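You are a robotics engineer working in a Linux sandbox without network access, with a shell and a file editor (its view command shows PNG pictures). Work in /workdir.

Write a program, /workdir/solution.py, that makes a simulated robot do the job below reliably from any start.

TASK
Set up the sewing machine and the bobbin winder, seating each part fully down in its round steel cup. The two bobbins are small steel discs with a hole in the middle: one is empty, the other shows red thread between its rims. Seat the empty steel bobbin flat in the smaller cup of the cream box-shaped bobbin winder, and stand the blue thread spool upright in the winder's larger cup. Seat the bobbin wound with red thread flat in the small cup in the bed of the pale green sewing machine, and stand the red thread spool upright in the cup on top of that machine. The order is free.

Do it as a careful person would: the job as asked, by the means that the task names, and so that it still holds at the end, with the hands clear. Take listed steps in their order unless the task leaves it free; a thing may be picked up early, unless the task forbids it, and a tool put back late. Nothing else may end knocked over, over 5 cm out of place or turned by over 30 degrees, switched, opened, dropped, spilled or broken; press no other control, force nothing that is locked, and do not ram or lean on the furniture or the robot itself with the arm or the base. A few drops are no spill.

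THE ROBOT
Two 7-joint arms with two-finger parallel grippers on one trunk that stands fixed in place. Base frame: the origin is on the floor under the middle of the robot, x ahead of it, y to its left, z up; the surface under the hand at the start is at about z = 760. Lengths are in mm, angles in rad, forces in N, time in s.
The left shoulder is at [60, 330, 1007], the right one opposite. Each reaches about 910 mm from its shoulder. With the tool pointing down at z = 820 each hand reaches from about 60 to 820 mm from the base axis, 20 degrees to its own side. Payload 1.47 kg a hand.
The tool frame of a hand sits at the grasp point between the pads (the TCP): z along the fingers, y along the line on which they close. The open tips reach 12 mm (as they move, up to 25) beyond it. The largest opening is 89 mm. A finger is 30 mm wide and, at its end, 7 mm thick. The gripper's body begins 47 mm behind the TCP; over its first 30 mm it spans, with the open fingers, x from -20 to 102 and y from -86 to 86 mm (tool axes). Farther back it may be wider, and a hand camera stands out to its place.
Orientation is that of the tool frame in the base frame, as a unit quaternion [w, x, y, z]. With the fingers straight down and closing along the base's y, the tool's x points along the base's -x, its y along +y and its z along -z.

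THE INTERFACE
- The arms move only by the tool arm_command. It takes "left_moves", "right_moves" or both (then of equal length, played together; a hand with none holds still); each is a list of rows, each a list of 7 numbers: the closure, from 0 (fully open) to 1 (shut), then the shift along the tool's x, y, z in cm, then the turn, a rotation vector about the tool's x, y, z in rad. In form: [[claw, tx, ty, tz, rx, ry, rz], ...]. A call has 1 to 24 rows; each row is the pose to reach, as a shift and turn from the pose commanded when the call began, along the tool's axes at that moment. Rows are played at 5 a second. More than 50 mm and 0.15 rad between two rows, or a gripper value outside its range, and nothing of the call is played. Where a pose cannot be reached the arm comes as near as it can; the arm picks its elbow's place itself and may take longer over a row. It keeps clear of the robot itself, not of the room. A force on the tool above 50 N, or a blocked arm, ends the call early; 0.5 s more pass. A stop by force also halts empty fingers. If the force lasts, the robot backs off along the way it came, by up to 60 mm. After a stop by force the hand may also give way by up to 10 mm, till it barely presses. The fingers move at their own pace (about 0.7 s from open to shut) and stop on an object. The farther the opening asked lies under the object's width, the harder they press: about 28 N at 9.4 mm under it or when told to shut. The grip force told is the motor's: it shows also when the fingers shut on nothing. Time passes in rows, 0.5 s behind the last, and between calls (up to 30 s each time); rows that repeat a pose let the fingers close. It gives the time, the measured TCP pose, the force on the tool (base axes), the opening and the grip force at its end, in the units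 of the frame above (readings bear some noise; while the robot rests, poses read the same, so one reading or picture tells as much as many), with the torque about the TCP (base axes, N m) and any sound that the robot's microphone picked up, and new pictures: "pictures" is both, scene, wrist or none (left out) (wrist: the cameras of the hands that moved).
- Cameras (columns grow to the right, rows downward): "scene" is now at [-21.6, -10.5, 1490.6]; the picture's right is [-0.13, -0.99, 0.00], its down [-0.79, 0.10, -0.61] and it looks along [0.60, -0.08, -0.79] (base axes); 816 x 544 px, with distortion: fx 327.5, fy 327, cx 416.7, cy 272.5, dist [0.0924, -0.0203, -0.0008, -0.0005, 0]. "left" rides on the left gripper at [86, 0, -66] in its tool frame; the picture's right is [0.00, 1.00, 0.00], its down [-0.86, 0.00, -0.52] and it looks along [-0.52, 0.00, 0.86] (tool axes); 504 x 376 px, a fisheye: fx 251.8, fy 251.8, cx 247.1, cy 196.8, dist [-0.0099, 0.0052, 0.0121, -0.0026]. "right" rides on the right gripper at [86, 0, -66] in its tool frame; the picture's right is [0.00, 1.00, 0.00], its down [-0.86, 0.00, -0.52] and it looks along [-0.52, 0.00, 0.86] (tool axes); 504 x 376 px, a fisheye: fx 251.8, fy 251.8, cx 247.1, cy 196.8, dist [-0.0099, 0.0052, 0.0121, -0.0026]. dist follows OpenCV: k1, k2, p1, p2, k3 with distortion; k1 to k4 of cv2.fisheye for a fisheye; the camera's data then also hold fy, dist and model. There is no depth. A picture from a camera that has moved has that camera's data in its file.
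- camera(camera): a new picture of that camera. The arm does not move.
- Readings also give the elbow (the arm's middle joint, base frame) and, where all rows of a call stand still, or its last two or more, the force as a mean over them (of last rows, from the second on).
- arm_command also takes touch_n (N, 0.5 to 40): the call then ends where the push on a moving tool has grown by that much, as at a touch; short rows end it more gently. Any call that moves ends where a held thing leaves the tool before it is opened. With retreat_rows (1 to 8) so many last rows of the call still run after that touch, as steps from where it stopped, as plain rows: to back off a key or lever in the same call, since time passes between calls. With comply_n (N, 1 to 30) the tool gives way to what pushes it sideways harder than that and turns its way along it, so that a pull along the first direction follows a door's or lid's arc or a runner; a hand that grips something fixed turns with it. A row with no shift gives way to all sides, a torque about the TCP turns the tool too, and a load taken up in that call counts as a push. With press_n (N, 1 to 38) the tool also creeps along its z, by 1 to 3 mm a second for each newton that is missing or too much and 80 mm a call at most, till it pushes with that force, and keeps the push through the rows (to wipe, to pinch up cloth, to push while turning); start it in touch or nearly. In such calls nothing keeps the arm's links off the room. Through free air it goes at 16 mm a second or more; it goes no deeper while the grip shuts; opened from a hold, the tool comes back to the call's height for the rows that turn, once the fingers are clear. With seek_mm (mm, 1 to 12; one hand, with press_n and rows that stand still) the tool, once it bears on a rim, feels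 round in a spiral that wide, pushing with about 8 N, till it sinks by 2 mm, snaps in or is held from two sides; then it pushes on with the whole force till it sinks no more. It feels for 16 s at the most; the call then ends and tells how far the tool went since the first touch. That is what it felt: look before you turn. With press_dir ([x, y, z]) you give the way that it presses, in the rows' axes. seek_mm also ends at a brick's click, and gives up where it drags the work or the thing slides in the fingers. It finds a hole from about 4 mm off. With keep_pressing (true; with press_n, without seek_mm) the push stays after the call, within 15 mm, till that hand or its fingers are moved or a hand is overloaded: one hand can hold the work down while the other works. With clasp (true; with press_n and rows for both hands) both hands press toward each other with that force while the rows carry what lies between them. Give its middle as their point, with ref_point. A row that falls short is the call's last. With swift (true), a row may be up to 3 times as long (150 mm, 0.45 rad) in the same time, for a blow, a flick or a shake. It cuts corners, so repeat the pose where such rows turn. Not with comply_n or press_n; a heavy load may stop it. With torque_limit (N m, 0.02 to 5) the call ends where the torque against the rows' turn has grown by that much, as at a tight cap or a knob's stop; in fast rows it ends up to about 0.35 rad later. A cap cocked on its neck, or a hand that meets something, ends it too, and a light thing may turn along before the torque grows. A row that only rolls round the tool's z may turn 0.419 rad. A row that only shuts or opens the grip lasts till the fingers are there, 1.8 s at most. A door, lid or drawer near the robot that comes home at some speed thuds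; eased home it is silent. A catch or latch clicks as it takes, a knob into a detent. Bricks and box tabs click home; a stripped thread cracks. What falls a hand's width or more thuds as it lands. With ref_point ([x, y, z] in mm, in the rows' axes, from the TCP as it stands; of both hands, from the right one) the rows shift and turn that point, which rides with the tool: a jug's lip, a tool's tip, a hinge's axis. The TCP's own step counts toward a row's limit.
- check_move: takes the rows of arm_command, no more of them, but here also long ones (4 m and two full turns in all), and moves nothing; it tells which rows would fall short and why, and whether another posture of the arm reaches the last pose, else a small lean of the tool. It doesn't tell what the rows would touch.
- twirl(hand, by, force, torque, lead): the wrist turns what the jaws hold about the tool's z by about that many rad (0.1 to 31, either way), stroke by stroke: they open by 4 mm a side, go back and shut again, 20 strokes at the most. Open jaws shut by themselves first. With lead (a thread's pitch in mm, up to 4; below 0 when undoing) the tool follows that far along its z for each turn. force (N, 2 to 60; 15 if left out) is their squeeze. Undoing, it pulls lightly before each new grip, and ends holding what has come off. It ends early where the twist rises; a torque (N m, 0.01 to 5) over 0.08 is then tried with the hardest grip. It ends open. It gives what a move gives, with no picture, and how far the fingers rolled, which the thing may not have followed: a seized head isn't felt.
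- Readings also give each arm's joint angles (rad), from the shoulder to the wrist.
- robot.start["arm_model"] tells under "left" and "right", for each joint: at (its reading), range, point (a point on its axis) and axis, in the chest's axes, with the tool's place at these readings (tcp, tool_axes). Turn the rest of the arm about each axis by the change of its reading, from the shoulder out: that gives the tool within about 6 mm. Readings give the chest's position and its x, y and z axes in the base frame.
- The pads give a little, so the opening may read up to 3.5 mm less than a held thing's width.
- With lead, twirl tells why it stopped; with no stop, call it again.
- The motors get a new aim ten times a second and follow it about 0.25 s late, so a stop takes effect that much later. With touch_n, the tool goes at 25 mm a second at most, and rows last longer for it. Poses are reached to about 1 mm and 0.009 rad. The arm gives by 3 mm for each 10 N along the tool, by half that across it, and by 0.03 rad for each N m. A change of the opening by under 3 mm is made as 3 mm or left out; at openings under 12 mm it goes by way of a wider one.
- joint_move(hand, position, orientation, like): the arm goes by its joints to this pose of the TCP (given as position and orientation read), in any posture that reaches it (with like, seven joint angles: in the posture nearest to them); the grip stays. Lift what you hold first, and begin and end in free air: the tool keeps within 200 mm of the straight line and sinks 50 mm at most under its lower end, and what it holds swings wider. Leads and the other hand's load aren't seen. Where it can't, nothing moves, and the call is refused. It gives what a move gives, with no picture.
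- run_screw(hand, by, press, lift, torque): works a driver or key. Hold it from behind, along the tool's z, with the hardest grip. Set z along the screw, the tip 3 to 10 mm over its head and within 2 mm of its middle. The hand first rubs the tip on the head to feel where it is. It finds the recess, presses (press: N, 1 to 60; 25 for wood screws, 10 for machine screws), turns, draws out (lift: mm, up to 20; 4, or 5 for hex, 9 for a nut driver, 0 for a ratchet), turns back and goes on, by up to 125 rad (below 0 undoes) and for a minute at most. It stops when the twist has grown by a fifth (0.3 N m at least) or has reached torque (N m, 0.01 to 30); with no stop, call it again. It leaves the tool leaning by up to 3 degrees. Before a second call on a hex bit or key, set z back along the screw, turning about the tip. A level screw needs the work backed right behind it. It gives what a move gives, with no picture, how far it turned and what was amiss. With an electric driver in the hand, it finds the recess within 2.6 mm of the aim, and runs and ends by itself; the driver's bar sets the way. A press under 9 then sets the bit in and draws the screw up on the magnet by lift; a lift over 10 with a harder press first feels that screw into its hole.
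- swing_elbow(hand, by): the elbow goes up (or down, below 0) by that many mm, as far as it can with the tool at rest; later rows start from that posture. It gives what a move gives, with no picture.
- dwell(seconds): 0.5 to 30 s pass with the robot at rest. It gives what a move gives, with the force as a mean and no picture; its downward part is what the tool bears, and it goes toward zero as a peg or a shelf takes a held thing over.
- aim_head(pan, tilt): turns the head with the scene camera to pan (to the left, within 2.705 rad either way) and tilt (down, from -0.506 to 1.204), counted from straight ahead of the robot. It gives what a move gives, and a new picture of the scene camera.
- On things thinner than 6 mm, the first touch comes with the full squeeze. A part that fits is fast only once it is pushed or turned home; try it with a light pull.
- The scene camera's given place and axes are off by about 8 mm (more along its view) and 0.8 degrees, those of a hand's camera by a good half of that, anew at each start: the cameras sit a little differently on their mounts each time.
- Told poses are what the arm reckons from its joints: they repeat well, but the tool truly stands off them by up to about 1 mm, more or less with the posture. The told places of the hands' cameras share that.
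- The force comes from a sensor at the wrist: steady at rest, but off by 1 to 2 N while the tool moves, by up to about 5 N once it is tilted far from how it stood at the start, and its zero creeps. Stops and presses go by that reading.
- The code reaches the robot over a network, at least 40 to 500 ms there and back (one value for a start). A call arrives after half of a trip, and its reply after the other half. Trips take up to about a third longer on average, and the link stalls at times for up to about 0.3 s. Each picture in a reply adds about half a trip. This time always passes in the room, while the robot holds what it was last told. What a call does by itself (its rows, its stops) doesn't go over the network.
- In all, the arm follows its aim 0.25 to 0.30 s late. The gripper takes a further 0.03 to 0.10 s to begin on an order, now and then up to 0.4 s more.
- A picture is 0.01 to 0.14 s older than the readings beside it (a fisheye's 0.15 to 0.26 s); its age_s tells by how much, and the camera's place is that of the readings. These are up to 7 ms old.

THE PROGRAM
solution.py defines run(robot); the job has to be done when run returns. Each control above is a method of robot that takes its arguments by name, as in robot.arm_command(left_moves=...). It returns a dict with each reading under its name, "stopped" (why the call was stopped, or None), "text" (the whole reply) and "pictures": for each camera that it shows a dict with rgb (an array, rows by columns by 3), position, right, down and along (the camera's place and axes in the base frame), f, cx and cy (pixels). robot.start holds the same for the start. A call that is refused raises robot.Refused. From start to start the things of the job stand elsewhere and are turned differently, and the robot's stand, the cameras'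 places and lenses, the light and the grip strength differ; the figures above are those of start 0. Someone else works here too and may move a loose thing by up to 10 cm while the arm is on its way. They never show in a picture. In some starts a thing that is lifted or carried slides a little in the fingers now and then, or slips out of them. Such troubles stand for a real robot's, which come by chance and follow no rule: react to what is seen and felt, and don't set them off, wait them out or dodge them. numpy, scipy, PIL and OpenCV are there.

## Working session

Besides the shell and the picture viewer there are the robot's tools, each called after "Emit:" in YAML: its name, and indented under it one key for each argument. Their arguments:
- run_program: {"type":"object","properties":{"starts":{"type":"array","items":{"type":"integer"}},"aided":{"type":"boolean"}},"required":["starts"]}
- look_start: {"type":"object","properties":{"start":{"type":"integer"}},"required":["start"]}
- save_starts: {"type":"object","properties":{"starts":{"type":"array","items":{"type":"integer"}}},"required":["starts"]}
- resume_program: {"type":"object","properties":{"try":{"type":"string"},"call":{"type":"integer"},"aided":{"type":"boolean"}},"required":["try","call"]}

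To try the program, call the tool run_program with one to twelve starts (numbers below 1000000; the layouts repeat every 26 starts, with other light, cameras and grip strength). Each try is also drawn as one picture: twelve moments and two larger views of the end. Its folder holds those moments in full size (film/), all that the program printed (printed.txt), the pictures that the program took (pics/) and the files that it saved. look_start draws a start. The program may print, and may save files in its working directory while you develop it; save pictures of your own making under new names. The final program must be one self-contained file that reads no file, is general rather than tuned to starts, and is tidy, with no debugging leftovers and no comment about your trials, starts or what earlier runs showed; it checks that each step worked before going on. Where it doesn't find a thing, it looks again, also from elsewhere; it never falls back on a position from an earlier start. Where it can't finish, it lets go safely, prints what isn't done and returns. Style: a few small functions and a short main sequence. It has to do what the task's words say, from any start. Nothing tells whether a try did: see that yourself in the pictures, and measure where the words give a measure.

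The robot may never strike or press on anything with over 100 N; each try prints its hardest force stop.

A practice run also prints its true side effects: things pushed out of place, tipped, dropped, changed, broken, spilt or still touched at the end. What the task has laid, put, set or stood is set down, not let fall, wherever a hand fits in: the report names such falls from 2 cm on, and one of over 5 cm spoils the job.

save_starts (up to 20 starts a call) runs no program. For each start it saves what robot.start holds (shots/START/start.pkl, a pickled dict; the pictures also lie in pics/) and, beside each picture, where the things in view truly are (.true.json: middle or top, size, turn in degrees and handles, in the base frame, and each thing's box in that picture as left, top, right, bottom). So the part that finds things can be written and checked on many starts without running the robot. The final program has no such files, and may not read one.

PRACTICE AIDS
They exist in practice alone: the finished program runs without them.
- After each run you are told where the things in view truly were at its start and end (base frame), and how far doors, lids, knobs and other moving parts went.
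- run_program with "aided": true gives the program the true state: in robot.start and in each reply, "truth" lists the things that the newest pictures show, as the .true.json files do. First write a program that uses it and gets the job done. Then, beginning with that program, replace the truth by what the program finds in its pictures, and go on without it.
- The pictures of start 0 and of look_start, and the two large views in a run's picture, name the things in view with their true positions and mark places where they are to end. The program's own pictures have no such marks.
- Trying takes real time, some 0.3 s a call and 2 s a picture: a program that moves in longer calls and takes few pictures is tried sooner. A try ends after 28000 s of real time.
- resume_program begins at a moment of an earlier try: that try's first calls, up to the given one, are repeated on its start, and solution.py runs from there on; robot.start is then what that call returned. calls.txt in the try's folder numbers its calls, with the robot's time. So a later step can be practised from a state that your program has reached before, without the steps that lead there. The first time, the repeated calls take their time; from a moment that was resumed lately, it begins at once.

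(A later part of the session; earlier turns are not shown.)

```bash
cd /workdir && cat dev/sol.py
```

```text
"""Seat two bobbins and two thread spools in the cups of a bobbin winder and a sewing machine.

Each hand works with its own camera. Parts and cups are found by fitting their rims to the
edges in several pictures. Lengths are in mm, in the base frame; angles are in degrees.
"""
import itertools
from collections import namedtuple

import cv2
import numpy as np
from scipy import ndimage, optimize, signal
from scipy.spatial.transform import Rotation

Part = namedtuple("Part", "name shape radius height grip tint")
Cup = namedtuple("Cup", "name mouth floor depth level tint shape", defaults=["cup"])
Station = namedtuple("Station", "side cups lookouts room roof")

TABLE = 760.0
UP = np.array([0.0, 0.0, 1.0])
SHOULDER = (60, 330)
WIDEST = 88.8
BODY = np.array([[x, side * y, z] for side in (-1, 1)  # the gripper's corners, in the tool's frame
                 for x, y, z in [(-20, 86, -47), (20, 86, -77), (102, 25, -77)]])
PINCH = np.array([7.0, 0.0, 25.3])  # the point between the fingertips that goes on a part's axis
OVERHANG = 4.4  # the leaning fingertips' corners lie at most this far below that point
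LEAN = 25  # leaning forward by this much, the gripper's back clears the machine's arm
YAW = 10  # the usual yaw of a working hand
# Ways to grip, tried in turn where something is in the fingers' way: a yaw and a pinch point.
GRIPS = [(YAW, PINCH), (YAW, np.array([-4.0, 0.0, 27.5])), (YAW + 90, PINCH)]
NEAREST = 200  # the table begins farther ahead than this
LANE = 130  # parts are carried sideways this far in front of the cups
CUP_SPACING = 80  # between the two cups of an appliance, seen from above
FAINT, SURE = 0.12, 0.27  # scores from which a part is worth a close look, and counts as seen
ASKEW = 9  # the tilt from which a part does not stand squarely
NUDGES = [(0, 0), (1.6, 0), (-1.6, 0), (0, 1.6), (0, -1.6), (3, 0), (-3, 0)]
ATTEMPTS = 8

BLUE_SPOOL = Part("blue thread spool", "spool", 15.5, 42, 20, "blue")
RED_SPOOL = Part("red thread spool", "spool", 15.5, 42, 20, "red")
EMPTY_BOBBIN = Part("empty bobbin", "bobbin", 10.2, 12, 7, "red")
RED_BOBBIN = Part("red bobbin", "bobbin", 10.2, 12, 7, "red")
WINDER_SMALL = Cup("winder's smaller cup", 13.25, 11.75, 6, TABLE + 44, "cream")
WINDER_LARGE = Cup("winder's larger cup", 18.75, 16.7, 11, TABLE + 43, "cream")
MACHINE_BED = Cup("cup in the machine's bed", 13, 11.6, 5.5, TABLE + 53, "green")
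MACHINE_TOP = Cup("cup on top of the machine", 18.6, 16.6, 11, TABLE + 268, "green")
# The tall spools go first, which clears the table for the low approach to the bobbins.
JOBS = [("left", BLUE_SPOOL, WINDER_LARGE), ("right", RED_SPOOL, MACHINE_TOP),
        ("left", EMPTY_BOBBIN, WINDER_SMALL), ("right", RED_BOBBIN, MACHINE_BED)]

# Stances are (x, y, z, yaw, lean), with y and yaw counted toward the hand's own side.
PARK = (330, 330, 1200, 15, 0)
HUB = (420, 250, 950, 15, 10)
TABLE_LOOKOUTS = [(390, 300, 1000, 15, 0), (390, 230, 900, 60, 0), (390, 230, 900, 120, 0),
                  (420, 400, 930, 30, 25), (390, 230, 880, 15, 15), (400, 100, 930, 10, 25),
                  (390, 140, 900, 10, -15)]
SHIFTS = [(0, 0, 0), (-15, 50, 20), (-20, -220, 20)]  # of the lookouts, for looking again
# Room: how far beyond the nearer cup the hand may go for a part that lies lower than the roof.
WINDER = Station("left", (WINDER_SMALL, WINDER_LARGE),
                 [(480, 50, 1000, 10, 10), (480, 150, 1000, 10, 10)], 48, TABLE + 40)
MACHINE = Station("right", (MACHINE_BED, MACHINE_TOP),
                  [(440, 230, 980, 10, 10), (510, 250, 1200, 10, 5), (510, 320, 1200, 10, 5)],
                  16, TABLE + 150)

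# How well a pixel fits a colour, from its log(red / green) and log(blue / green).
TINTS = {
    "red": lambda r, b: ramp(r + 0.8 * b, 0.15, 0.4) * ramp(r, 0.15, 0.3),
    "blue": lambda r, b: ramp(b, 0.0, 0.25),
    "wood": lambda r, b: ramp(r, 0.9, 0.7) * ramp(b, 0.1, -0.05),
    "steel": lambda r, b: ramp(np.maximum(r, b + 0.2), 0.45, 0.25),
    "green": lambda r, b: ramp(-r - b, 0.1, 0.2) * ramp(r, 0.15, 0.05),
    "cream": lambda r, b: ramp(-r - b, 0.24, 0.14) * ramp(r - b, 0.6, 0.4) * ramp(b, 0.2, 0.05),
}


class Setback(Exception):
    """A step did not work, and the part's job has to start over."""


class DeadEnd(Setback):
    """A setback after which the part is left for later, as the same again would not help."""


# ---------------------------------------------------------------- pictures

def unit(vectors):
    return vectors / (np.linalg.norm(vectors, axis=-1, keepdims=True) + 1e-9)


def ramp(value, low, high):
    return np.clip((value - low) / (high - low), 0, 1)


def blur(image, sigma):
    return cv2.GaussianBlur(image, (0, 0), sigma)


def plane(middle, half, step, z):
    """A square grid of points at height z."""
    span = np.arange(-half, half + step / 2, step)
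    x, y = np.meshgrid(middle[0] + span, middle[1] + span, indexing="ij")
    return np.dstack([x, y, np.full_like(x, z)])


def edge_field(image):
    """Edge strength as complex numbers whose angle is twice that of the edge's normal."""
    down, right = np.gradient(image, axis=(0, 1))
    slope = right + 1j * down
    size = np.sqrt((abs(slope) ** 2).mean(axis=2)) + 1e-6
    return (slope ** 2).mean(axis=2) / size / (size + 0.1)


class View:
    """A picture of a hand's fisheye camera. Pixels are complex: column + 1j * row."""

    def __init__(self, picture, position, axes):
        self.picture, self.nominal = picture, (position, axes)
        self.position, self.axes = position, axes
        rgb = blur(picture["rgb"].astype(np.float32), 0.8)
        edges = edge_field(np.log(rgb + 20))
        red, green, blue = np.moveaxis(np.log(rgb + 8), 2, 0)
        rows, columns = np.indices(red.shape)
        u, v = columns - picture["cx"], rows - picture["cy"]
        clear_of_fingers = (np.hypot(u, v) < 260) & ((v < 28) | (abs(u) < 62) & (v < 120))
        self.layers = {"edge": np.dstack([edges.real, edges.imag]), "clear": clear_of_fingers,
                       "colour": np.dstack([(red + green + blue) / 3, red - green, blue - green])}
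        self.layers = {name: layer.astype(np.float32) for name, layer in self.layers.items()}

    def correct(self, mount):
        """Apply the error of the camera's mount: a shift in mm and a turn in 0.01 rad."""
        position, axes = self.nominal
        self.position = position + mount[:3] @ axes
        self.axes = Rotation.from_rotvec(mount[3:] / 100).as_matrix() @ axes
        return self

    def stretch(self, angle):
        return np.polyval([*self.picture["dist"][3::-1], 1], angle ** 2)

    def pixels(self, points):
        x, y, z = np.moveaxis((points - self.position) @ self.axes.T, -1, 0)
        radius, lens = np.hypot(x, y) + 1e-9, self.picture
        angle = np.arctan2(radius, z)
        scale = angle * self.stretch(angle) / radius
        return lens["cx"] + lens["f"] * scale * x + 1j * (lens["cy"] + lens["fy"] * scale * y)

    def on_table(self, pixels):
        lens = self.picture
        x, y = (pixels.real - lens["cx"]) / lens["f"], (pixels.imag - lens["cy"]) / lens["fy"]
        angle = radius = np.hypot(x, y) + 1e-9
        for _ in range(6):
            angle = radius / self.stretch(angle)
        rays = np.stack([x, y, radius / np.tan(angle)], axis=-1) @ self.axes
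        return self.position + rays * (TABLE - self.position[2]) / rays[:, 2:]

    def sample(self, layer, pixels):
        return cv2.remap(self.layers[layer], np.float32(pixels.real), np.float32(pixels.imag),
                         cv2.INTER_LINEAR)

    def at(self, layer, points):
        return self.sample(layer, self.pixels(points))

    def tint(self, name, points):
        colour = self.at("colour", points)
        return TINTS[name](colour[..., 1], colour[..., 2]).mean(axis=1)

    def outline(self, curves):
        """How well each curve of 2n + 1 points runs along an edge."""
        pixels = self.pixels(curves)
        tangent = pixels[:, 2::2] - pixels[:, :-2:2] + 1e-9
        edges = self.sample("edge", pixels[:, 1::2]) @ [1, -1j]
        return -(edges * (tangent / abs(tangent)) ** 2).real.mean(axis=1)


# ---------------------------------------------------------------- camera calibration

def grain(view, points):
    """The table's grain seen from above, and where there is bare wood all round."""
    colour = view.at("colour", points)
    near = np.linalg.norm(points - view.position, axis=2) < 1.7 * (view.position[2] - TABLE)
    light, red, blue = np.moveaxis(blur(colour, 2), 2, 0)
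    wood = near & (light > np.percentile(light, 90) - 1.1) & (red < 0.6) & (blue < 0.08)
    return (blur(colour[..., 0], 0.8) - blur(colour[..., 0], 5),
            ndimage.minimum_filter(wood, 41, mode="constant"))


def patch_shift(first, second, spot, reach):
    """How far the patch of `first` at `spot` lies shifted in `second`, or None."""
    patch = cv2.getRectSubPix(first, (33, 33), (int(spot[1]), int(spot[0])))
    window = cv2.getRectSubPix(second, (33 + 2 * reach,) * 2, (int(spot[1]), int(spot[0])))
    match = cv2.matchTemplate(window, patch, cv2.TM_CCOEFF_NORMED)
    i, j = np.unravel_index(match.argmax(), match.shape)
    if match[i, j] < 0.6 or min(i, j) == 0 or max(i, j) == 2 * reach:
        return None
    a, b, c = np.array([match[i - 1:i + 2, j], match[i, j - 1:j + 2]]).T
    return [*(np.array([i, j]) - reach + (a - c) / (2 * (a + c - 2 * b) - 1e-9)), 0]


def grain_matches(views, points, reach):
    """For each two views, the pixels that show the same spots of the table."""
    maps = [(view, *grain(view, points)) for view in views]
    for (a, grain_a, wood_a), (b, grain_b, wood_b) in itertools.combinations(maps, 2):
        spots = [(points[tuple(spot)], patch_shift(grain_a, grain_b, spot, reach))
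                 for spot in 16 * np.argwhere((wood_a & wood_b)[::16, ::16])]
        pairs = np.array([(point, point + shift) for point, shift in spots if shift])
        if len(pairs):
            yield a, b, a.pixels(pairs[:, 0]), b.pixels(pairs[:, 1])


def calibrate(views, middle):
    """Find the error of the camera's mount, as that which makes the views agree on the grain."""
    def misfit(mount, matches):
        for view in views:
            view.correct(mount)
        errors = [(b.pixels(a.on_table(in_a)) - in_b).view(float) for a, b, in_a, in_b in matches]
        return np.concatenate([mount * [0.2, 0.2, 0.2, 1, 1, 1], *errors])

    mount = np.zeros(6)
    for reach, tolerance in (14, 1.0), (4, 0.4):
        matches = list(grain_matches([view.correct(mount) for view in views],
                                     plane(middle, 220, 1.0, TABLE), reach))
        mount = optimize.least_squares(misfit, mount, args=(matches,), loss="cauchy",
                                       f_scale=tolerance).x
    return mount if sum(len(pixels) for *_, pixels in matches) > 200 else None


# ---------------------------------------------------------------- finding round things
# A pose is six numbers: a centre (for a cup, that of its floor) and the direction of the axis.

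class Cylinder:
    """Circles about a batch of poses; angle 0 and positive heights face the camera."""

    def __init__(self, view, poses):
        self.centre, axis = poses[:, None, :3], unit(poses[:, None, 3:])
        sight = unit(view.position - self.centre)
        facing = (axis * sight).sum(axis=2, keepdims=True)
        self.axis, self.facing = np.where(facing < 0, -axis, axis), abs(facing[:, 0, 0])
        self.side = unit(np.cross(self.axis, sight))
        self.near = np.cross(self.side, self.axis)

    def arc(self, radius, height, count, first=-180, last=180):
        angles = np.radians(np.linspace(first, last, count))[:, None]
        return (self.centre + height * self.axis
                + radius * (np.cos(angles) * self.near + np.sin(angles) * self.side))


def spool_evidence(spool, view, poses):
    """How well one view shows the borders of a spool's thread and its face, and the thread."""
    body, radius, top = Cylinder(view, poses), spool.radius, spool.height / 2
    core, end = 12.9, 17.3
    sides = [body.arc(core, np.linspace(-13, 6, 11)[:, None], 11, side, side) for side in (-85, 85)]
    ends = [body.arc(radius, end, 15, -55, 55), body.arc(core, -end, 15, -65, 65)]
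    face = [body.arc(3.6, top, 17), body.arc(radius, top, 21, 80, 280)]
    shape = (sum(map(view.outline, sides + ends))
             + sum(map(view.outline, face)) * ramp(body.facing, 0.1, 0.4)) / 5.5
    thread = view.tint(spool.tint, np.hstack([body.arc(core, h, 3, -50, 50) for h in (-8, 0, 8)]))
    wood = view.tint("wood", np.hstack([body.arc(radius, top - 1, 5, -50, 50), body.arc(9, top, 5)]))
    return shape * wood * (0.4 + 0.6 * thread), thread


def bobbin_evidence(bobbin, view, poses):
    """How well one view shows a bobbin's rims and its dark hole in plain steel, and thread."""
    body, radius, top = Cylinder(view, poses), bobbin.radius, bobbin.height / 2
    rims = [body.arc(2.25, top, 17), body.arc(radius, top, 21, 80, 280),
            body.arc(radius, top - 1, 17, -70, 70), body.arc(radius, 0.7 - top, 17, -75, 75)]
    shape = sum(map(view.outline, rims)) / 3.7
    face = np.hstack([body.arc(4.7, top, 9), body.arc(7.3, top, 9)])
    light = view.at("colour", np.hstack([body.arc(0, top, 1), face]))[..., 0]
    hole = ramp(light[:, 1:].min(axis=1) - light[:, 0] - 0.3 * np.ptp(light[:, 1:], axis=1), 0, 0.3)
    if bobbin is EMPTY_BOBBIN:  # even a little red anywhere on it speaks against it
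        thread = 12 * view.tint("red", body.centre + plane((0, 0), 14, 4, 0).reshape(-1, 3) @ view.axes)
    else:
        thread = view.tint("red", np.hstack([body.arc(8.5, h, 5, -45, 45) for h in (-2, 0, 1)]))
    mirrors_table = ramp(abs(body.axis[:, 0, 2]), 0.7, 0.3)
    steel = np.maximum(view.tint("steel", face), view.tint("wood", face) * mirrors_table)
    return shape * (0.3 + 0.7 * hole) * steel, thread


def cup_evidence(cup, view, poses):
    """How well one view shows the far side of an empty cup, and the appliance around it."""
    body = Cylinder(view, poses)
    shape = (view.outline(body.arc(cup.mouth, cup.depth, 33, 60, 300))
             + 0.5 * view.outline(body.arc(cup.floor, 0, 17, 120, 240)))
    shape *= 1 - view.tint("red", body.arc(cup.floor / 2, cup.depth / 2, 5))
    return shape, view.tint(cup.tint, body.arc(cup.mouth + 9, 0, 9, -110, 110))


def score(thing, views, poses):
    """How well the views show the thing at each pose: about 0 for nothing, up to about 1."""
    evidence = {"spool": spool_evidence, "bobbin": bobbin_evidence, "cup": cup_evidence}[thing.shape]
    clear = np.array([view.at("clear", poses[:, None, :3])[:, 0] for view in views])
    shape, tint = np.stack([evidence(thing, view, poses) for view in views], axis=1) * clear
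    tint = ramp(tint.max(axis=0), 0.15, 0.55)
    tint = 1 - tint if thing is EMPTY_BOBBIN else tint
    facing = ramp(np.array([Cylinder(view, poses).facing for view in views]), 0.2, 0.5)
    weight = 1 if thing.shape == "spool" else 0.3 + 0.7 * facing  # a disc shows little edge-on
< truncated lines 296-385 >
...lf.read(robot.start)
        picture = robot.camera(camera=self.side)["pictures"][self.side]
        self.eye = (picture["position"] - self.position) @ self.axes
        self.gaze = np.array([picture["right"], picture["down"], picture["along"]]) @ self.axes

    def read(self, reply):
        self.position = np.array(reply[self.side + "_position"], float)
        self.axes = Rotation.from_quat(np.roll(reply[self.side + "_orientation"], -1)).as_matrix()
        self.gap = reply[self.side + "_finger_gap"]
        self.joints = np.array(reply[self.side + "_joint angles"])

    def holding(self):
        return self.claw == 1 and self.gap > 5

    def lane(self):
        """The x of a free strip of table in front of the appliance."""
        return min((floor[0] for floor in self.cups.values()), default=HUB[0] + LANE) - LANE

    def wall(self):
        """The x from which the appliance and its neighbours are in the way."""
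        return self.lane() + LANE + self.station.room

    def stance(self, x, y, z, yaw, lean):
        return np.array([x, self.sign * y, z], float), orientation(self.sign * yaw, lean)

    def offset(self, position, axes):
        turn = Rotation.from_matrix(self.axes.T @ axes).as_rotvec()
        return np.concatenate([(position - self.position) @ self.axes / 10, turn])

    def rows(self, offsets):
        return {self.side + "_moves": [[self.claw, *map(float, offset)] for offset in offsets]}

    def reaches(self, poses):
        reply = self.robot.check_move(**self.rows(self.offset(*pose) for pose in poses))
        return "fall short" not in reply["text"]

    def move(self, position, axes=None):
        """Go straight to a pose and settle there; any stop on the way is a setback."""
        axes, held = self.axes if axes is None else axes, self.holding()
        for _ in range(3):
            goal = self.offset(position, axes)
            count = int(max(np.linalg.norm(goal[:3]) / 4, np.linalg.norm(goal[3:]) / 0.13)) + 1
            offsets = [goal * min(k / count, 1) for k in range(1, count + 3)]
            reply = self.robot.arm_command(**self.rows(offsets[:24]))
            self.read(reply)
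            if held and (not self.holding() or "left the tool" in (reply["stopped"] or "")):
                raise Setback("it slipped out of the fingers")
            if reply["stopped"]:
                raise DeadEnd(reply["stopped"])
            if len(offsets) <= 24:
                break
        if np.linalg.norm(position - self.position) > 30:
            raise DeadEnd("the arm fell short")

    def untwist(self):
        """If the wrist has flipped over, and is in free air, park the arm in its first posture."""
        first = list(self.robot.start[self.side + "_joint angles"])
        free = self.position[0] < self.lane() + 50 and self.position[2] > TABLE + 130
        if free and abs(self.joints - first).max() > 2.6:
            position, axes = self.stance(*PARK)
            turn = np.roll(Rotation.from_matrix(axes).as_quat(), 1)
            reply = self.robot.joint_move(hand=self.side, position=position.tolist(),
                                          orientation=turn.tolist(), like=first)
            self.read(reply)
            if reply["stopped"]:
                raise DeadEnd(reply["stopped"])

    def feel(self, position):
        """Creep to a position; tells whether a light touch ended the move before."""
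        offsets = np.linspace(0, self.offset(position, self.axes), 25)[1:]
        reply = self.robot.arm_command(touch_n=4, **self.rows(offsets))
        self.read(reply)
        return bool(reply["stopped"])

    def grip(self, gap):
        self.claw = max(0.0, 1 - gap / WIDEST)
        self.read(self.robot.arm_command(**self.rows([np.zeros(6)])))

    def look(self):
        picture = self.robot.camera(camera=self.side)["pictures"][self.side]
        view = View(picture, self.position + self.axes @ self.eye, self.gaze @ self.axes.T)
        return view.correct(self.mount)

    def look_from(self, poses):
        views = []
        for pose in poses:
            self.move(*pose)
            views.append(self.look())
        return views


# ---------------------------------------------------------------- looking

def survey(hand, lookouts, shift):
    hand.move(*hand.stance(*HUB))
    hand.overview = hand.look_from(hand.stance(*np.add(lookout, [*shift, 0, 0]))
                                   for lookout in lookouts)
    hand.move(*hand.stance(*HUB))
    return hand.overview


def find_cups(hand):
    """Survey the table and the appliance, calibrate the camera and find the two cups."""
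    for shift in SHIFTS[:2]:
        views = survey(hand, TABLE_LOOKOUTS + hand.station.lookouts, shift)
        mount = calibrate(views[:len(TABLE_LOOKOUTS)], hand.stance(*HUB)[0])
        if mount is not None:
            hand.mount = mount
            hand.cups = search_cups(hand.station.cups, [view.correct(mount) for view in views],
                                    hand.stance(550, 200, 0, 0, 0)[0])
        if hand.cups:
            return
    raise DeadEnd("the cups were not found")


def close_looks(point, yaw):
    """Two poses for close views of a point, from either side."""
    return [(point + orientation(yaw, 0) @ [20, side, -100], orientation(yaw, LEAN))
            for side in (-35, 35)]


def grip_yaw(hand, part, pose, favourite=YAW):
    """The best yaw at which the hand has the room and the reach to grip the part, or None."""
    def drawback(yaw):
        if tilt(pose) < (45 if part.shape == "bobbin" else 20):
            return abs(hand.sign * yaw - favourite)
        skew = abs((yaw - np.degrees(np.arctan2(pose[4], pose[3])) + 90) % 180 - 90)
        by_its_ends = 102 - skew if part.shape == "spool" and tilt(pose) > 70 else 90
        return min(skew, by_its_ends)

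    # Turned much farther inward than the bearing from the shoulder, the wrist is at its end.
    bearing = np.degrees(np.arctan2(hand.sign * pose[1] - SHOULDER[1], pose[0] - SHOULDER[0]))
    for yaw in sorted(hand.sign * np.arange(max(bearing - 12, -30), 115, 5), key=drawback):
        poses = [*close_looks(pose[:3], yaw), (pose[:3] + 20 * UP, orientation(yaw, LEAN))]
        front = max(position[0] + (BODY @ axes[0]).max() for position, axes in poses)
        if (front < hand.wall() or pose[2] > hand.station.roof) and hand.reaches(poses):
            return yaw
    return None


def sightings(hand, part, views, middle, half):
    """Where the part may be, outside the cups and within the hand's room; best first."""
    levels = TABLE, min(cup.level for cup in hand.cups)
    return [(quality, pose) for quality, pose in search_part(part, views, middle, half, levels)
            if quality > FAINT and NEAREST < pose[0] < hand.wall() - 8
            and all(np.linalg.norm(pose[:3] - floor) > 10 for floor in hand.cups.values())]


def close_in(hand, part, pose):
    """Follow a sighting with close views; gives the part's exact pose, or None."""
    for _ in range(3):
        aim, yaw = pose[:3], grip_yaw(hand, part, pose)
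        if yaw is None:
            break
        views = hand.look_from(close_looks(aim + part.height / 2 * UP, yaw))
        found = sightings(hand, part, views, aim, 150)
        if not found or found[0][0] < SURE:
            break
        quality, pose = found[0]
        if np.linalg.norm(pose[:3] - aim) < 20:
            return settle(part, views, quality, pose, TABLE)
    return None


def find_part(hand, part):
    """Look for the part, from other places too if need be; gives its pose."""
    for shift in SHIFTS:
        views = survey(hand, TABLE_LOOKOUTS, shift)
        middle = hand.stance(*np.add(HUB[:3], shift), 0, 0)[0]
        for _, sighting in sightings(hand, part, views, middle, 380)[:3]:
            pose = close_in(hand, part, sighting)
            if pose is not None:
                return pose
            hand.move(*hand.stance(*HUB))
    raise DeadEnd("it was not found within reach")


def free_spot(hand):
    """The place along the lane, as x and y of a stance, with the fewest edges around it."""
    x, spots = hand.lane() - 50, np.arange(160, 330, 10)

    def clutter(y):
        points = plane(hand.stance(x, y, 0, 0, 0)[0], 36, 1.5, TABLE)
        return np.mean([(view.at("edge", points) ** 2).mean() for view in hand.overview
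                        if view.at("clear", points).all()] or [1])

    return x, min(spots, key=clutter)


def inspect_cup(hand, part, cup):
    """Look at the cup from close by: gives the part's pose if it is there, else measures the cup."""
    floor = hand.cups[cup]
    views = hand.look_from(close_looks(floor + cup.depth * UP, hand.sign * YAW))
    quality, pose = search_part(part, views, floor, 30, [cup.level])[0]
    if quality > SURE:
        return settle(part, views, quality, pose, cup.level)
    seeds = [[*spot, cup.level, *UP] for spot in
             ring_spots(views, floor, 30, cup.level + cup.depth, cup.mouth, 5)]
    quality, pose = fit(cup, views, seeds, (3, 3, 0, 0, 0, 0))[0]
    if quality < SURE:
        hand.cups = {}
        raise Setback(f"the {cup.name} is not where it was seen")
    hand.cups[cup] = pose[:3]
    return None


def is_seated(part, pose, cup, floor):
    error = pose[:3] - part.height / 2 * UP - floor
    return tilt(pose) < ASKEW and np.linalg.norm(error[:2]) < 10 and error[2] < 0.45 * cup.depth


# ---------------------------------------------------------------- handling

def held_across(hand, part):
    return -6 < hand.gap - 2 * part.radius < 3


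def straddle(hand, part, pose, yaw, pinch):
    """Bring the open fingers down around the part; tells whether nothing was in their way."""
    axes, height = orientation(yaw, LEAN), -5 if tilt(pose) > 45 else part.grip - part.height / 2
    goal = pose[:3] + height * UP - axes @ pinch
    endwise = abs(unit(pose[3:]) @ axes[:, 1])
    hand.move(goal + 80 * UP, axes)
    hand.grip(2 * part.radius * np.sqrt(1 - endwise ** 2) + part.height * endwise + 24)
    hand.move(goal + (part.radius + 22) * UP, axes)
    quality, seen = fit(part, [hand.look()], [pose], (3, 3, 0, 0, 0, 0))[0]
    if quality < 0.7 * SURE or np.linalg.norm(seen[:3] - pose[:3]) > 5:
        raise Setback("it is no longer where it was seen")
    hand.feel(goal)
    if hand.position[2] < goal[2] + 0.35 * part.radius:
        return True
    hand.move(goal + 80 * UP, axes)
    return False


def pick(hand, part, pose):
    """Grip the part; gives its base in the tool's frame, or None if it cannot go in like this."""
    for favourite, pinch in GRIPS:
        yaw = grip_yaw(hand, part, pose, favourite)
        if yaw is not None and straddle(hand, part, pose, yaw, pinch):
            break
    else:
        raise DeadEnd("the fingers did not get down around it")
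    opening = hand.gap
    hand.grip(0)
    if not (held_across(hand, part) or tilt(pose) > 45 and hand.holding()):
        hand.grip(opening)
        raise Setback("the grip missed it")
    base = (pose[:3] - part.height / 2 * UP - hand.position) @ hand.axes * [1, 0, 1]
    return base if tilt(pose) < ASKEW and pinch is PINCH else None


def back_off(hand):
    """Rise clear of what is below, then draw back to the lane."""
    hand.move(hand.position + 40 * UP)
    if hand.position[0] > hand.lane():
        hand.move([hand.lane(), *hand.position[1:]])


def set_down(hand, lean):
    """Set the held part down on a free spot, with the hand at that lean, and let go."""
    back_off(hand)
    x, y = free_spot(hand)
    hand.move(*hand.stance(x, y, TABLE + 80, YAW + 90, LEAN))
    hand.move(*hand.stance(x, y, TABLE + 60, YAW + 90, lean))
    hand.feel(hand.position - 45 * UP)
    hand.grip(hand.gap + 24)


def insert(hand, part, cup, base):
    """Carry the part to the cup and lower it, shifting it if it lands on the rim; then let go."""
    axes = orientation(hand.sign * YAW, LEAN)
    goal = hand.cups[cup] - axes @ base
    back_off(hand)
    for point in [hand.lane(), goal[1], hand.position[2]], goal + [-90, 0, 30], goal + 30 * UP:
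        hand.move(point, axes)
    lowest = cup.depth - part.grip + OVERHANG  # any lower, the fingertips would meet the rim
    for nudge in NUDGES:
        hand.move(goal + [*nudge, cup.depth + 7], axes)
        touched = hand.feel(goal + [*nudge, lowest])
        if not hand.holding():
            break
        if not touched or hand.position[2] - goal[2] < 0.68 * cup.depth:
            return hand.grip(2 * part.radius + 20)
    raise Setback("it did not go down into the cup")


def withdraw(hand, stance):
    """Leave the work with empty, open fingers."""
    if hand.holding():
        set_down(hand, LEAN)
    hand.untwist()
    if hand.position[2] < PARK[2] - 20:
        back_off(hand)
    if hand.axes[2, 0] > 0.5:  # turning while leaned back would swing the wrist over the bench
        hand.move(hand.position + 40 * UP, orientation(hand.sign * (YAW + 90), 0))
    hand.claw = 0.0
    hand.move(*hand.stance(*stance))


def seat(hand, part, cup):
    """Work on one part until it is seen to sit in its cup; tells whether it does."""
    for _ in range(ATTEMPTS):
        try:
            withdraw(hand, HUB)
            if not hand.cups:
                find_cups(hand)
            pose = inspect_cup(hand, part, cup)
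            if pose is None:
                withdraw(hand, HUB)
                pose = find_part(hand, part)
            elif is_seated(part, pose, cup, hand.cups[cup]):
                return True
            base = pick(hand, part, pose)
            if base is not None:
                insert(hand, part, cup, base)
            else:  # stand it up if the grip allows that; in any case it is gripped anew
                set_down(hand, LEAN - 80 if tilt(pose) > 45 and held_across(hand, part) else LEAN)
        except (Setback, hand.robot.Refused) as trouble:
            print(f"{part.name}: {trouble}")
            if isinstance(trouble, DeadEnd):
                break
    return False


def park(hand):
    for retry in range(3):
        try:
            if retry:  # something was in the way: get out from under it first
                hand.move([max(hand.position[0] - 70, PARK[0]), *hand.position[1:]])
            return withdraw(hand, PARK)
        except (Setback, hand.robot.Refused) as trouble:
            print(f"{hand.side} hand: {trouble}")


def run(robot):
    hands = {station.side: Hand(robot, station) for station in (WINDER, MACHINE)}
    for hand in hands.values():
        park(hand)
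    for round_number in range(3):  # a later round checks that each part still sits
        missing = []
        for side, part, cup in JOBS:
            if not seat(hands[side], part, cup):
                missing.append(f"{part.name} in the {cup.name}")
            park(hands[side])
        if round_number and not missing:
            break
    print("Not done: " + "; ".join(missing) if missing else "All four parts are seated.")
```

```bash
cd /workdir && sed -n 294,388p dev/sol.py
```

```text
    weight = 1 if thing.shape == "spool" else 0.3 + 0.7 * facing  # a disc shows little edge-on
    return (weight * shape).sum(axis=0) / ((weight * clear).sum(axis=0) + 0.3) * (0.35 + 0.65 * tint)


def fit(thing, views, seeds, spread, tries=60, rounds=14):
    """Climb from each seed by ever smaller random steps; gives (score, pose) pairs, best first."""
    poses, random = np.array(seeds, float), np.random.default_rng(0)
    for size in np.geomspace(1, 0.04, rounds):
        steps = random.normal(size=(tries, 6)) * spread * size * np.linspace(0, 1, tries)[:, None]
        trials = poses[:, None] + steps
        scores = score(thing, views, trials.reshape(-1, 6)).reshape(len(poses), -1)
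        poses = trials[range(len(poses)), scores.argmax(axis=1)]
    return sorted(zip(scores.max(axis=1), poses), key=lambda found: -found[0])


def ring_spots(views, middle, half, z, radius, count=25):
    """The places at height z where the views best agree on a ring of that radius."""
    points = plane(middle, half, 1.5, z)
    offsets = plane((0, 0), 24, 1.5, 0) @ [1j, 1, 0]
    ring = np.exp(-(abs(offsets) - radius) ** 2 / 6 - 2j * np.angle(offsets))
    votes, seen = 0, 0.5
    for view in views:
        clear, edges = view.at("clear", points), edge_field(blur(view.at("colour", points), 0.7))
        votes, seen = votes + clear * signal.fftconvolve(edges, ring, "same").real, seen + clear
    votes = votes / seen
    peaks = votes == ndimage.maximum_filter(votes, 7)
    return points[peaks][np.argsort(-votes[peaks])[:count], :2]


def search_cups(cups, views, middle):
    """The floors of an appliance's two cups: the best pair of rings at the right spacing."""
    found = [fit(cup, views, [[*spot, cup.level, *UP] for spot in
                              ring_spots(views, middle, 300, cup.level + cup.depth, cup.mouth)],
                 (5, 5, 0, 0, 0, 0)) for cup in cups]
    pairs = [(a * b, first[:3], second[:3]) for (a, first), (b, second) in itertools.product(*found)
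             if min(a, b) > 0.15 and abs(np.linalg.norm((first - second)[:2]) - CUP_SPACING) < 8]
    return dict(zip(cups, max(pairs, key=lambda pair: pair[0])[1:])) if pairs else {}


def distinct(found, distance):
    """Those of the (score, pose) pairs that have no better one within that distance."""
    kept = []
    for quality, pose in found:
        if all(np.linalg.norm(pose[:3] - other[:3]) > distance for _, other in kept):
            kept.append((quality, pose))
    return kept


def search_part(part, views, middle, half, levels):
    """Poses in which the part may stand or lie on a surface at one of the levels, best first."""
    seeds = []
    for level in levels:
        for spot in [middle[:2], *ring_spots(views, middle, half, level + part.height, part.radius)]:
            seeds.append([*spot, level + part.height / 2, *UP])
        for spot in ring_spots(views, middle, half, level + part.radius, part.radius):
            seeds += [[*spot, level + part.radius, np.cos(yaw), np.sin(yaw), 0]
                      for yaw in np.arange(8) * np.pi / 8]
    rough = distinct(fit(part, views, seeds, (7, 7, 0, 0.2, 0.2, 0), 30, 6), 2)[:20]
    return distinct(fit(part, views, [pose for _, pose in rough], (4, 4, 4, 0.3, 0.3, 0.3), 80, 25), 20)


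def tilt(pose):
    return np.degrees(np.arccos(abs(unit(pose[3:])[2])))


def settle(part, views, quality, pose, level):
    """Put a pose exactly on a level, standing or lying, unless the views speak against that."""
    if tilt(pose) < 45:
        seed, spread = [*pose[:2], level + part.height / 2, *UP], (3, 3, 0, 0, 0, 0)
    else:
        seed, spread = [*pose[:2], level + part.radius, *pose[3:5], 0], (4, 4, 0, 0.1, 0.1, 0)
    exact_quality, exact = fit(part, views, [seed], spread)[0]
    square = abs(tilt(pose) - tilt(exact)) < ASKEW or exact_quality > 0.8 * quality
    return exact if square and -8 < pose[2] - exact[2] < 2.3 else pose


# ---------------------------------------------------------------- the hands

def orientation(yaw, lean):
    """The tool's axes as columns: fingers down, then leaned forward, then turned to the left."""
    return Rotation.from_euler("yz", [180 - lean, yaw], degrees=True).as_matrix()


class Hand:
    """One arm with its gripper and camera, and what it has seen of its station."""

    def __init__(self, robot, station):
        self.robot, self.station, self.side = robot, station, station.side
        self.sign = 1 if self.side == "left" else -1
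        self.claw, self.mount, self.overview, self.cups = 0.0, np.zeros(6), [], {}
        self.read(robot.start)
        picture = robot.camera(camera=self.side)["pictures"][self.side]
        self.eye = (picture["position"] - self.position) @ self.axes
        self.gaze = np.array([picture["right"], picture["down"], picture["along"]]) @ self.axes
```

```bash
cd /workdir && cat dev/tail.py; cat dev/scramble.py; ls runs | tail -8; ls runs/029_start71* | head -30; wc runs/029_start71*/dev.txt runs/029_start77*/dev.txt
```

```text
# ==== DEV LOGGING ====
import pickle as _pk, sys as _sys, time as _time
_MOUNT={};_LOG=[];_EV=[];_TRUTH={};_CUR=[None]
_NAME={'blue thread spool':'blue thread spool','red thread spool':'red thread spool','empty bobbin':'bare steel bobbin','red bobbin':'red bobbin',
 WINDER_SMALL.name:"bobbin winder's chuck",WINDER_LARGE.name:"bobbin winder's spool cup",MACHINE_BED.name:"sewing machine's bobbin cup",MACHINE_TOP.name:"sewing machine's spool cup"}
class _Robot:
    def __init__(s,r): s._r=r;s.start=r.start;s.Refused=r.Refused;s.n=0;s.last=None
    def __getattr__(s,k):
        f=getattr(s._r,k)
        def g(**kw):
            r=f(**kw);s.n+=1;s.last=r
            if r.get('stopped') and 'as was asked' not in r['stopped']:
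                sd='left' if 'left_moves' in kw else 'right';_say('  STOP call',s.n,r['stopped'][:90],_r1(r[sd+'_position']),_r1(r[sd+'_ft_force']))
            for t in r.get('truth') or []: _TRUTH[t['name']]=t
            return r
        return g
def _tr(thing):
    t=_TRUTH.get(_NAME[thing.name]);return np.array(t.get('centre',t.get('top'))) if t else np.full(3,np.nan)
_look=Hand.look
def _look2(hand):
    v=_look(hand);f=_sys._getframe(1);names=[]
    while f: names.append(f.f_code.co_name);f=f.f_back
    tag=[n for n in names if n in('survey','inspect_cup','find_part','pick','find_cups')]
    _LOG.append(dict(tag=tag,job=_CUR[0],side=hand.side,p=hand.position,R=hand.axes,gap=hand.gap,pic=v.picture,nominal=v.nominal,mount=hand.mount,call=hand.robot.n,truth=hand.robot.last.get('truth')))
    return v
Hand.look=_look2
_out=open('dev.txt','w')
def _say(*a): print(*a,file=_out,flush=True)
def _wrap(name,after):
    f=globals()[name]
    def g(*a):
        try: r=f(*a)
        except Setback as e: _say(' ',name,'SETBACK',str(e)[:70]);raise
        after(r,*a);return r
    globals()[name]=g
_r1=lambda x:np.round(x,1).tolist()
_wrap('find_cups',lambda r,h:_MOUNT.update({h.side:h.mount}) or _say(h.side,'mount',_r1(h.mount),'cups',[_r1((p-_tr(c))[:2]) for c,p in h.cups.items()]))
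_wrap('search_part',lambda r,p,v,*a:_say('  search %d %.2f'%(len(v),r[0][0]),_r1(r[0][1][:3]-_tr(p)),'tilt %.0f'%tilt(r[0][1]),_TRUTH.get(_NAME[p.name],{}).get('tilt')))
_wrap('find_part',lambda r,h,p:_say('  found',_r1(r[:3]-_tr(p))))
_fit=fit;_Q=[0]
def fit(*a):
    r=_fit(*a);_Q[0]=round(r[0][0],2);return r
_wrap('inspect_cup',lambda r,h,p,c:r is None and _say('  cup',_Q[0],_r1((h.cups[c]-_tr(c))[:2])))
_wrap('is_seated',lambda r,p,pose,c,fl:_say('  seated',r,_r1(pose[:3]-fl-p.height/2*UP)))
_wrap('pick',lambda r,h,p,pose:_say('  pick',_Q[0],r is not None and _r1(r),h.gap,'at',np.round(pose[:2]).tolist(),'yaw %.0f'%(h.sign*np.degrees(np.arctan2(-h.axes[0,1],h.axes[1,1]))),'call',h.robot.n))
_feel=Hand.feel
def _feel2(h,p):
    r=_feel(h,p)
    if _sys._getframe(1).f_code.co_name=='straddle' and r: _say('  touch',_r1(h.position-p),h.robot.last[h.side+'_joint angles'],h.robot.last[h.side+'_ft_force'])
    if _sys._getframe(1).f_code.co_name=='insert': _say('  lower',r,_r1(h.position-p))
    return r
Hand.feel=_feel2
_wrap('insert',lambda *a:0)
_wrap('straddle',lambda r,h,p,pose,yaw,pin:r or _say('  in the way',round(yaw),pin,'call',h.robot.n))
_wrap('grip_yaw',lambda r,h,p,pose,*a:r is None and _say('  no yaw',np.round(pose,1).tolist()))
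_wrap('withdraw',lambda r,h,s:h.robot.last[h.side+'_elbow'][2]<1100 and _say('  ODD POSTURE',h.robot.last[h.side+'_joint angles']))
_wrap('set_down',lambda r,h,l:_say('  set_down',_r1(h.position),'call',h.robot.n))
_seat=seat
def seat(h,p,c):
    _CUR[0]=_NAME[p.name];_say(p.name,'call',h.robot.n);return _seat(h,p,c)
_run=run
def run(robot):
    try: _run(_Robot(robot))
    finally:
        for l in _LOG:
            m=_MOUNT.get(l['side'],l['mount']);p,a=l['nominal'];l['position'],l['axes']=p+m[:3]@a,Rotation.from_rotvec(m[3:]/100).as_matrix()@a
        _pk.dump(_LOG,open('log.pkl','wb'))

_run2=_run
def _run(robot):
    hands={st.side:Hand(robot,st) for st in (WINDER,MACHINE)}
    for h in hands.values(): park(h)
    rng=np.random.default_rng(int(robot.start['left_position'][0]*10))
    for side,part,cup in JOBS:
        h=hands[side];_CUR[0]=_NAME[part.name]
        if part.shape=='bobbin' and rng.random()<.6: continue
        _say('SCRAMBLE',part.name)
        try:
            withdraw(h,HUB)
            if not h.cups: find_cups(h)
            try: pick(h,part,find_part(h,part))
            except Setback: withdraw(h,HUB);pick(h,part,find_part(h,part))
            back_off(h)
            others=[np.array(t.get('centre',t.get('top'))) for n,t in _TRUTH.items() if n!=_NAME[part.name] and (t.get('centre') or t.get('top'))]
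            for _ in range(99):
                x,y,yaw=h.lane()+LANE-rng.uniform(65,200),rng.uniform(150,420),rng.uniform(95,190) if side=='right' else rng.uniform(85,145)
                if all(np.linalg.norm(o[:2]-[x,h.sign*y])>75 for o in others if o[2]<800) and np.hypot(x-60,y-330)>330: break
            _say('  lay',round(x),round(y),round(yaw))
            h.move(*h.stance(h.lane()-50,y,TABLE+140,90,0));h.move(*h.stance(h.lane()-50,y,TABLE+140,yaw,-60))
            h.move(*h.stance(x,y,TABLE+140,yaw,-60));h.move(*h.stance(x,y,TABLE+60,yaw,-60));h.feel(h.position-45*UP);h.grip(h.gap+24)
            h.move(h.position+90*UP);h.move(*h.stance(h.lane()-50,y,TABLE+140,yaw,-60));h.move(*h.stance(h.lane()-50,y,TABLE+140,90,0))
        except Setback as e: _say('scramble failed',e)
        park(h);_TRUTH[_NAME[part.name]]['centre']=[x,h.sign*y,770]
    _say('SCRAMBLED',robot.n)
    robot.start=robot.last;_run2(robot)
027_start45
028_start45
029_start48
029_start49
029_start64
029_start67
029_start71
029_start77
calls.txt
dev.txt
film
film.png
log.pkl
pics
printed.txt
solution.py
  129  1145  6437 runs/029_start71/dev.txt
  138  1168  6404 runs/029_start77/dev.txt
  267  2313 12841 total
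```

```bash
cd /workdir && cut -c1-170 runs/029_start71/dev.txt; cat runs/029_start71/printed.txt | cut -c1-200
```

```text
SCRAMBLE blue thread spool
left mount [-1.2, -0.0, 1.8, -0.5, -0.1, -0.5] cups [[-1.4, -0.4], [-1.8, -0.3]]
  search 7 0.40 [-1.0, -0.2, -0.1] tilt 1 0
  search 2 0.53 [-0.7, -0.1, 0.2] tilt 1 0
  found [-0.9, -0.0, 0.0]
  pick 0.53 [15.7, 0.0, 43.8] 32.0 at [382.0, 72.0] yaw 10 call 53
  lay 453 359 121
SCRAMBLE red thread spool
right mount [-0.3, 0.8, -8.5, 0.6, 0.1, 0.2] cups [[0.5, 0.1], [0.1, -0.3]]
  search 7 0.51 [0.2, -0.1, 0.1] tilt 1 0
  search 2 0.52 [0.5, -0.2, 0.6] tilt 2 0
  found [0.4, -0.1, 0.0]
  pick 0.51 [15.6, -0.0, 43.1] 31.3 at [274.0, -486.0] yaw 59 call 130
  lay 394 157 155
scramble failed the arm fell short
  withdraw SETBACK the arm fell short
SCRAMBLE empty bobbin
  search 7 0.52 [-0.5, -0.4, -1.2] tilt 2 0
  search 2 0.46 [-1.1, -0.4, -0.5] tilt 1 0
  found [-1.4, -0.5, 0.0]
  straddle SETBACK it is no longer where it was seen
  pick SETBACK it is no longer where it was seen
  search 7 0.46 [-0.7, -0.2, -0.7] tilt 5 0
  search 2 0.45 [-0.6, -0.2, -0.4] tilt 3 0
  found [-1.0, -0.1, 0.0]
  touch [-0.0, -0.4, 30.0] [0.599, 0.113, -0.188, 2.48, -0.888, 0.278, -1.719] [0.2, -0.5, 0.1]
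  in the way 10 [ 7.   0.  25.3] call 202
  touch [0.2, -0.6, 27.5] [0.574, 0.106, -0.155, 2.501, -0.948, 0.274, -1.653] [-0.9, 0.1, 1.2]
  in the way 10 [-4.   0.  27.5] call 209
  touch [0.7, 0.8, 15.6] [0.625, 0.328, -0.052, 2.131, -0.55, 0.866, -0.942] [-0.3, -0.1, 0.8]
  in the way 70 [ 7.   0.  25.3] call 216
  pick SETBACK the fingers did not get down around it
scramble failed the fingers did not get down around it
SCRAMBLED 219
blue thread spool call 223
left mount [-0.8, -0.4, 1.4, -0.2, 0.1, -0.4] cups [[-0.7, -1.0], [-0.8, -1.4]]
  search 2 0.05 [88.8, -327.1, 39.6] tilt 53 90
  cup 0.85 [-1.1, -0.8]
  search 7 0.51 [0.2, -0.9, -0.6] tilt 89 90
  STOP call 269 stopped in row 15 (left hand): the arm was blocked (forearm on something outside); the com [496.0, 326.3, 898.4] [0.0, -0.2, 0.7]
  find_part SETBACK stopped in row 15 (left hand): the arm was blocked (forearm on somethi
  STOP call 270 stopped in row 3 (left hand): the arm was blocked; the commanded pose is now the measured  [496.9, 326.3, 915.9] [-0.3, 0.0, 0.4]
  withdraw SETBACK stopped in row 3 (left hand): the arm was blocked; the commanded pose 
red thread spool call 274
right mount [-1.0, 0.9, -8.4, 0.5, -0.1, 0.1] cups [[0.0, -0.2], [0.1, -0.9]]
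  search 2 0.19 [152.8, -239.4, 263.7] tilt 66 90
  cup 0.77 [-0.6, -0.5]
  search 7 0.47 [-1.0, -0.2, -0.2] tilt 89 90
  search 2 0.51 [-1.0, -0.1, -0.5] tilt 88 90
  found [-1.3, -0.2, 0.5]
  pick 0.36 False 29.6 at [414.0, -147.0] yaw -25 call 332
  set_down [334.6, -200.4, 792.2] call 338
  search 2 0.18 [228.7, -200.0, 257.2] tilt 75 0
  cup 0.77 [-0.8, -0.5]
  search 7 0.29 [0.1, 0.1, -0.8] tilt 0 0
  search 2 0.55 [0.6, 0.0, -0.1] tilt 1 0
  found [0.1, -0.0, 0.0]
  pick 0.52 [15.4, -0.0, 43.2] 29.6 at [337.0, -185.0] yaw 10 call 376
  lower True [0.3, 0.5, 4.5]
  search 2 0.53 [-0.2, -0.4, 0.0] tilt 1 0
  seated True [-0.2, 0.3, 0.0]
empty bobbin call 393
  search 2 0.09 [59.3, -53.9, 42.6] tilt 53 0
  cup 0.87 [-0.8, -0.5]
  search 7 0.46 [-0.8, -0.7, -0.3] tilt 5 0
  search 2 0.46 [-1.5, -0.3, 0.0] tilt 1 0
  found [-1.3, -0.3, 0.0]
  touch [0.3, -0.1, 29.7] [1.358, 0.173, -0.93, 2.515, -0.613, 0.197, -1.927] [0.0, -0.6, 0.9]
  in the way 10 [ 7.   0.  25.3] call 429
  touch [-0.5, -0.5, 27.4] [1.354, 0.159, -0.913, 2.529, -0.709, 0.215, -1.82] [0.1, -0.3, 0.4]
  in the way 10 [-4.   0.  27.5] call 436
  touch [0.7, 0.2, 14.2] [1.314, 0.449, -0.771, 2.149, -0.171, 0.778, -1.21] [-0.3, -0.8, 0.9]
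  in the way 70 [ 7.   0.  25.3] call 443
  pick SETBACK the fingers did not get down around it
red bobbin call 446
  search 2 0.03 [166.9, -39.6, 56.0] tilt 41 0
  cup 0.82 [-0.8, 0.2]
  search 7 0.59 [-0.5, 0.0, -0.4] tilt 1 0
  search 2 0.51 [-1.3, 0.5, 0.0] tilt 4 0
  found [-1.1, 0.0, 0.0]
  pick 0.45 [10.6, -0.0, 31.6] 19.7 at [362.0, -254.0] yaw 9 call 482
  lower False [0.1, 0.4, -0.3]
  search 2 0.54 [-0.4, 0.7, -0.1] tilt 3 0
  seated True [0.1, 0.3, 0.0]
blue thread spool call 499
  search 2 0.04 [84.3, -331.1, 44.7] tilt 52 90
  cup 0.88 [-1.5, -0.9]
  search 7 0.51 [-0.1, -1.2, -0.4] tilt 89 90
  STOP call 525 stopped in row 14 (left hand): the arm was blocked (forearm on something outside); the com [478.3, 318.6, 911.1] [0.0, -0.4, 1.0]
  find_part SETBACK stopped in row 14 (left hand): the arm was blocked (forearm on somethi
red thread spool call 528
  search 2 0.52 [0.1, 0.4, 0.2] tilt 2 0
  seated True [-0.2, 0.4, 0.0]
empty bobbin call 536
  search 2 0.09 [57.9, -55.1, 43.3] tilt 54 0
  cup 0.89 [-1.3, -1.3]
  search 7 0.45 [-1.2, 0.0, 0.5] tilt 4 0
  search 2 0.45 [-0.7, -0.5, -0.4] tilt 2 0
  found [-1.0, -0.4, 0.0]
  touch [0.1, -0.4, 30.3] [2.185, -0.913, -1.611, 2.403, -1.604, 1.093, -1.419] [-1.3, 0.1, 1.8]
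  in the way 10 [ 7.   0.  25.3] call 572
  touch [-0.6, -1.0, 27.3] [2.18, -0.89, -1.616, 2.438, -1.616, 1.066, -1.381] [-0.5, -0.4, 1.3]
  in the way 10 [-4.   0.  27.5] call 579
  touch [1.0, 0.3, 10.3] [2.655, -0.808, -1.899, 2.061, -1.211, 1.368, -0.567] [0.3, -0.5, 0.6]
  in the way 70 [ 7.   0.  25.3] call 586
  pick SETBACK the fingers did not get down around it
red bobbin call 589
  search 2 0.53 [-0.2, 0.7, -0.2] tilt 2 0
  seated True [0.3, 0.2, 0.0]
blue thread spool call 597
  ODD POSTURE [1.878, -1.48, -1.012, 2.426, -1.258, 1.838, -1.672]
  search 2 0.05 [88.8, -330.3, 40.5] tilt 52 90
  cup 0.87 [-0.8, -1.5]
  ODD POSTURE [1.89, -1.511, -1.005, 2.429, -1.271, 1.864, -1.663]
  STOP call 619 stopped in row 8 (left hand): the arm was blocked (forearm on something outside); the comm [390.0, 137.0, 902.4] [0.4, -0.5, 0.9]
  find_part SETBACK stopped in row 8 (left hand): the arm was blocked (forearm on somethin
red thread spool call 621
  search 2 0.53 [0.5, 0.3, 0.0] tilt 2 0
  seated True [-0.3, 0.5, 0.0]
empty bobbin call 629
  ODD POSTURE [1.927, -1.557, -0.993, 2.423, -1.292, 1.922, -1.648]
  search 2 0.09 [80.8, -53.7, 43.8] tilt 40 0
  cup 0.89 [-0.5, -1.6]
  ODD POSTURE [1.932, -1.567, -0.988, 2.424, -1.297, 1.93, -1.644]
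  STOP call 651 stopped in row 8 (left hand): the arm was blocked (forearm on something outside); the comm [389.8, 136.8, 902.6] [-0.2, -0.7, 1.1]
  find_part SETBACK stopped in row 8 (left hand): the arm was blocked (forearm on somethin
red bobbin call 653
  search 2 0.55 [-0.0, 0.3, -0.7] tilt 0 0
  seated True [-0.1, 0.2, 0.0]
right hand: the arm fell short
blue thread spool: stopped in row 15 (left hand): the arm was blocked (forearm on something outside); the commanded pose is now the measured one
left hand: stopped in row 3 (left hand): the arm was blocked; the commanded pose is now the measured one
empty bobbin: the fingers did not get down around it
blue thread spool: stopped in row 14 (left hand): the arm was blocked (forearm on something outside); the commanded pose is now the measured one
empty bobbin: the fingers did not get down around it
blue thread spool: stopped in row 8 (left hand): the arm was blocked (forearm on something outside); the commanded pose is now the measured one
empty bobbin: stopped in row 8 (left hand): the arm was blocked (forearm on something outside); the commanded pose is now the measured one
Not done: blue thread spool in the winder's larger cup; empty bobbin in the winder's smaller cup
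```

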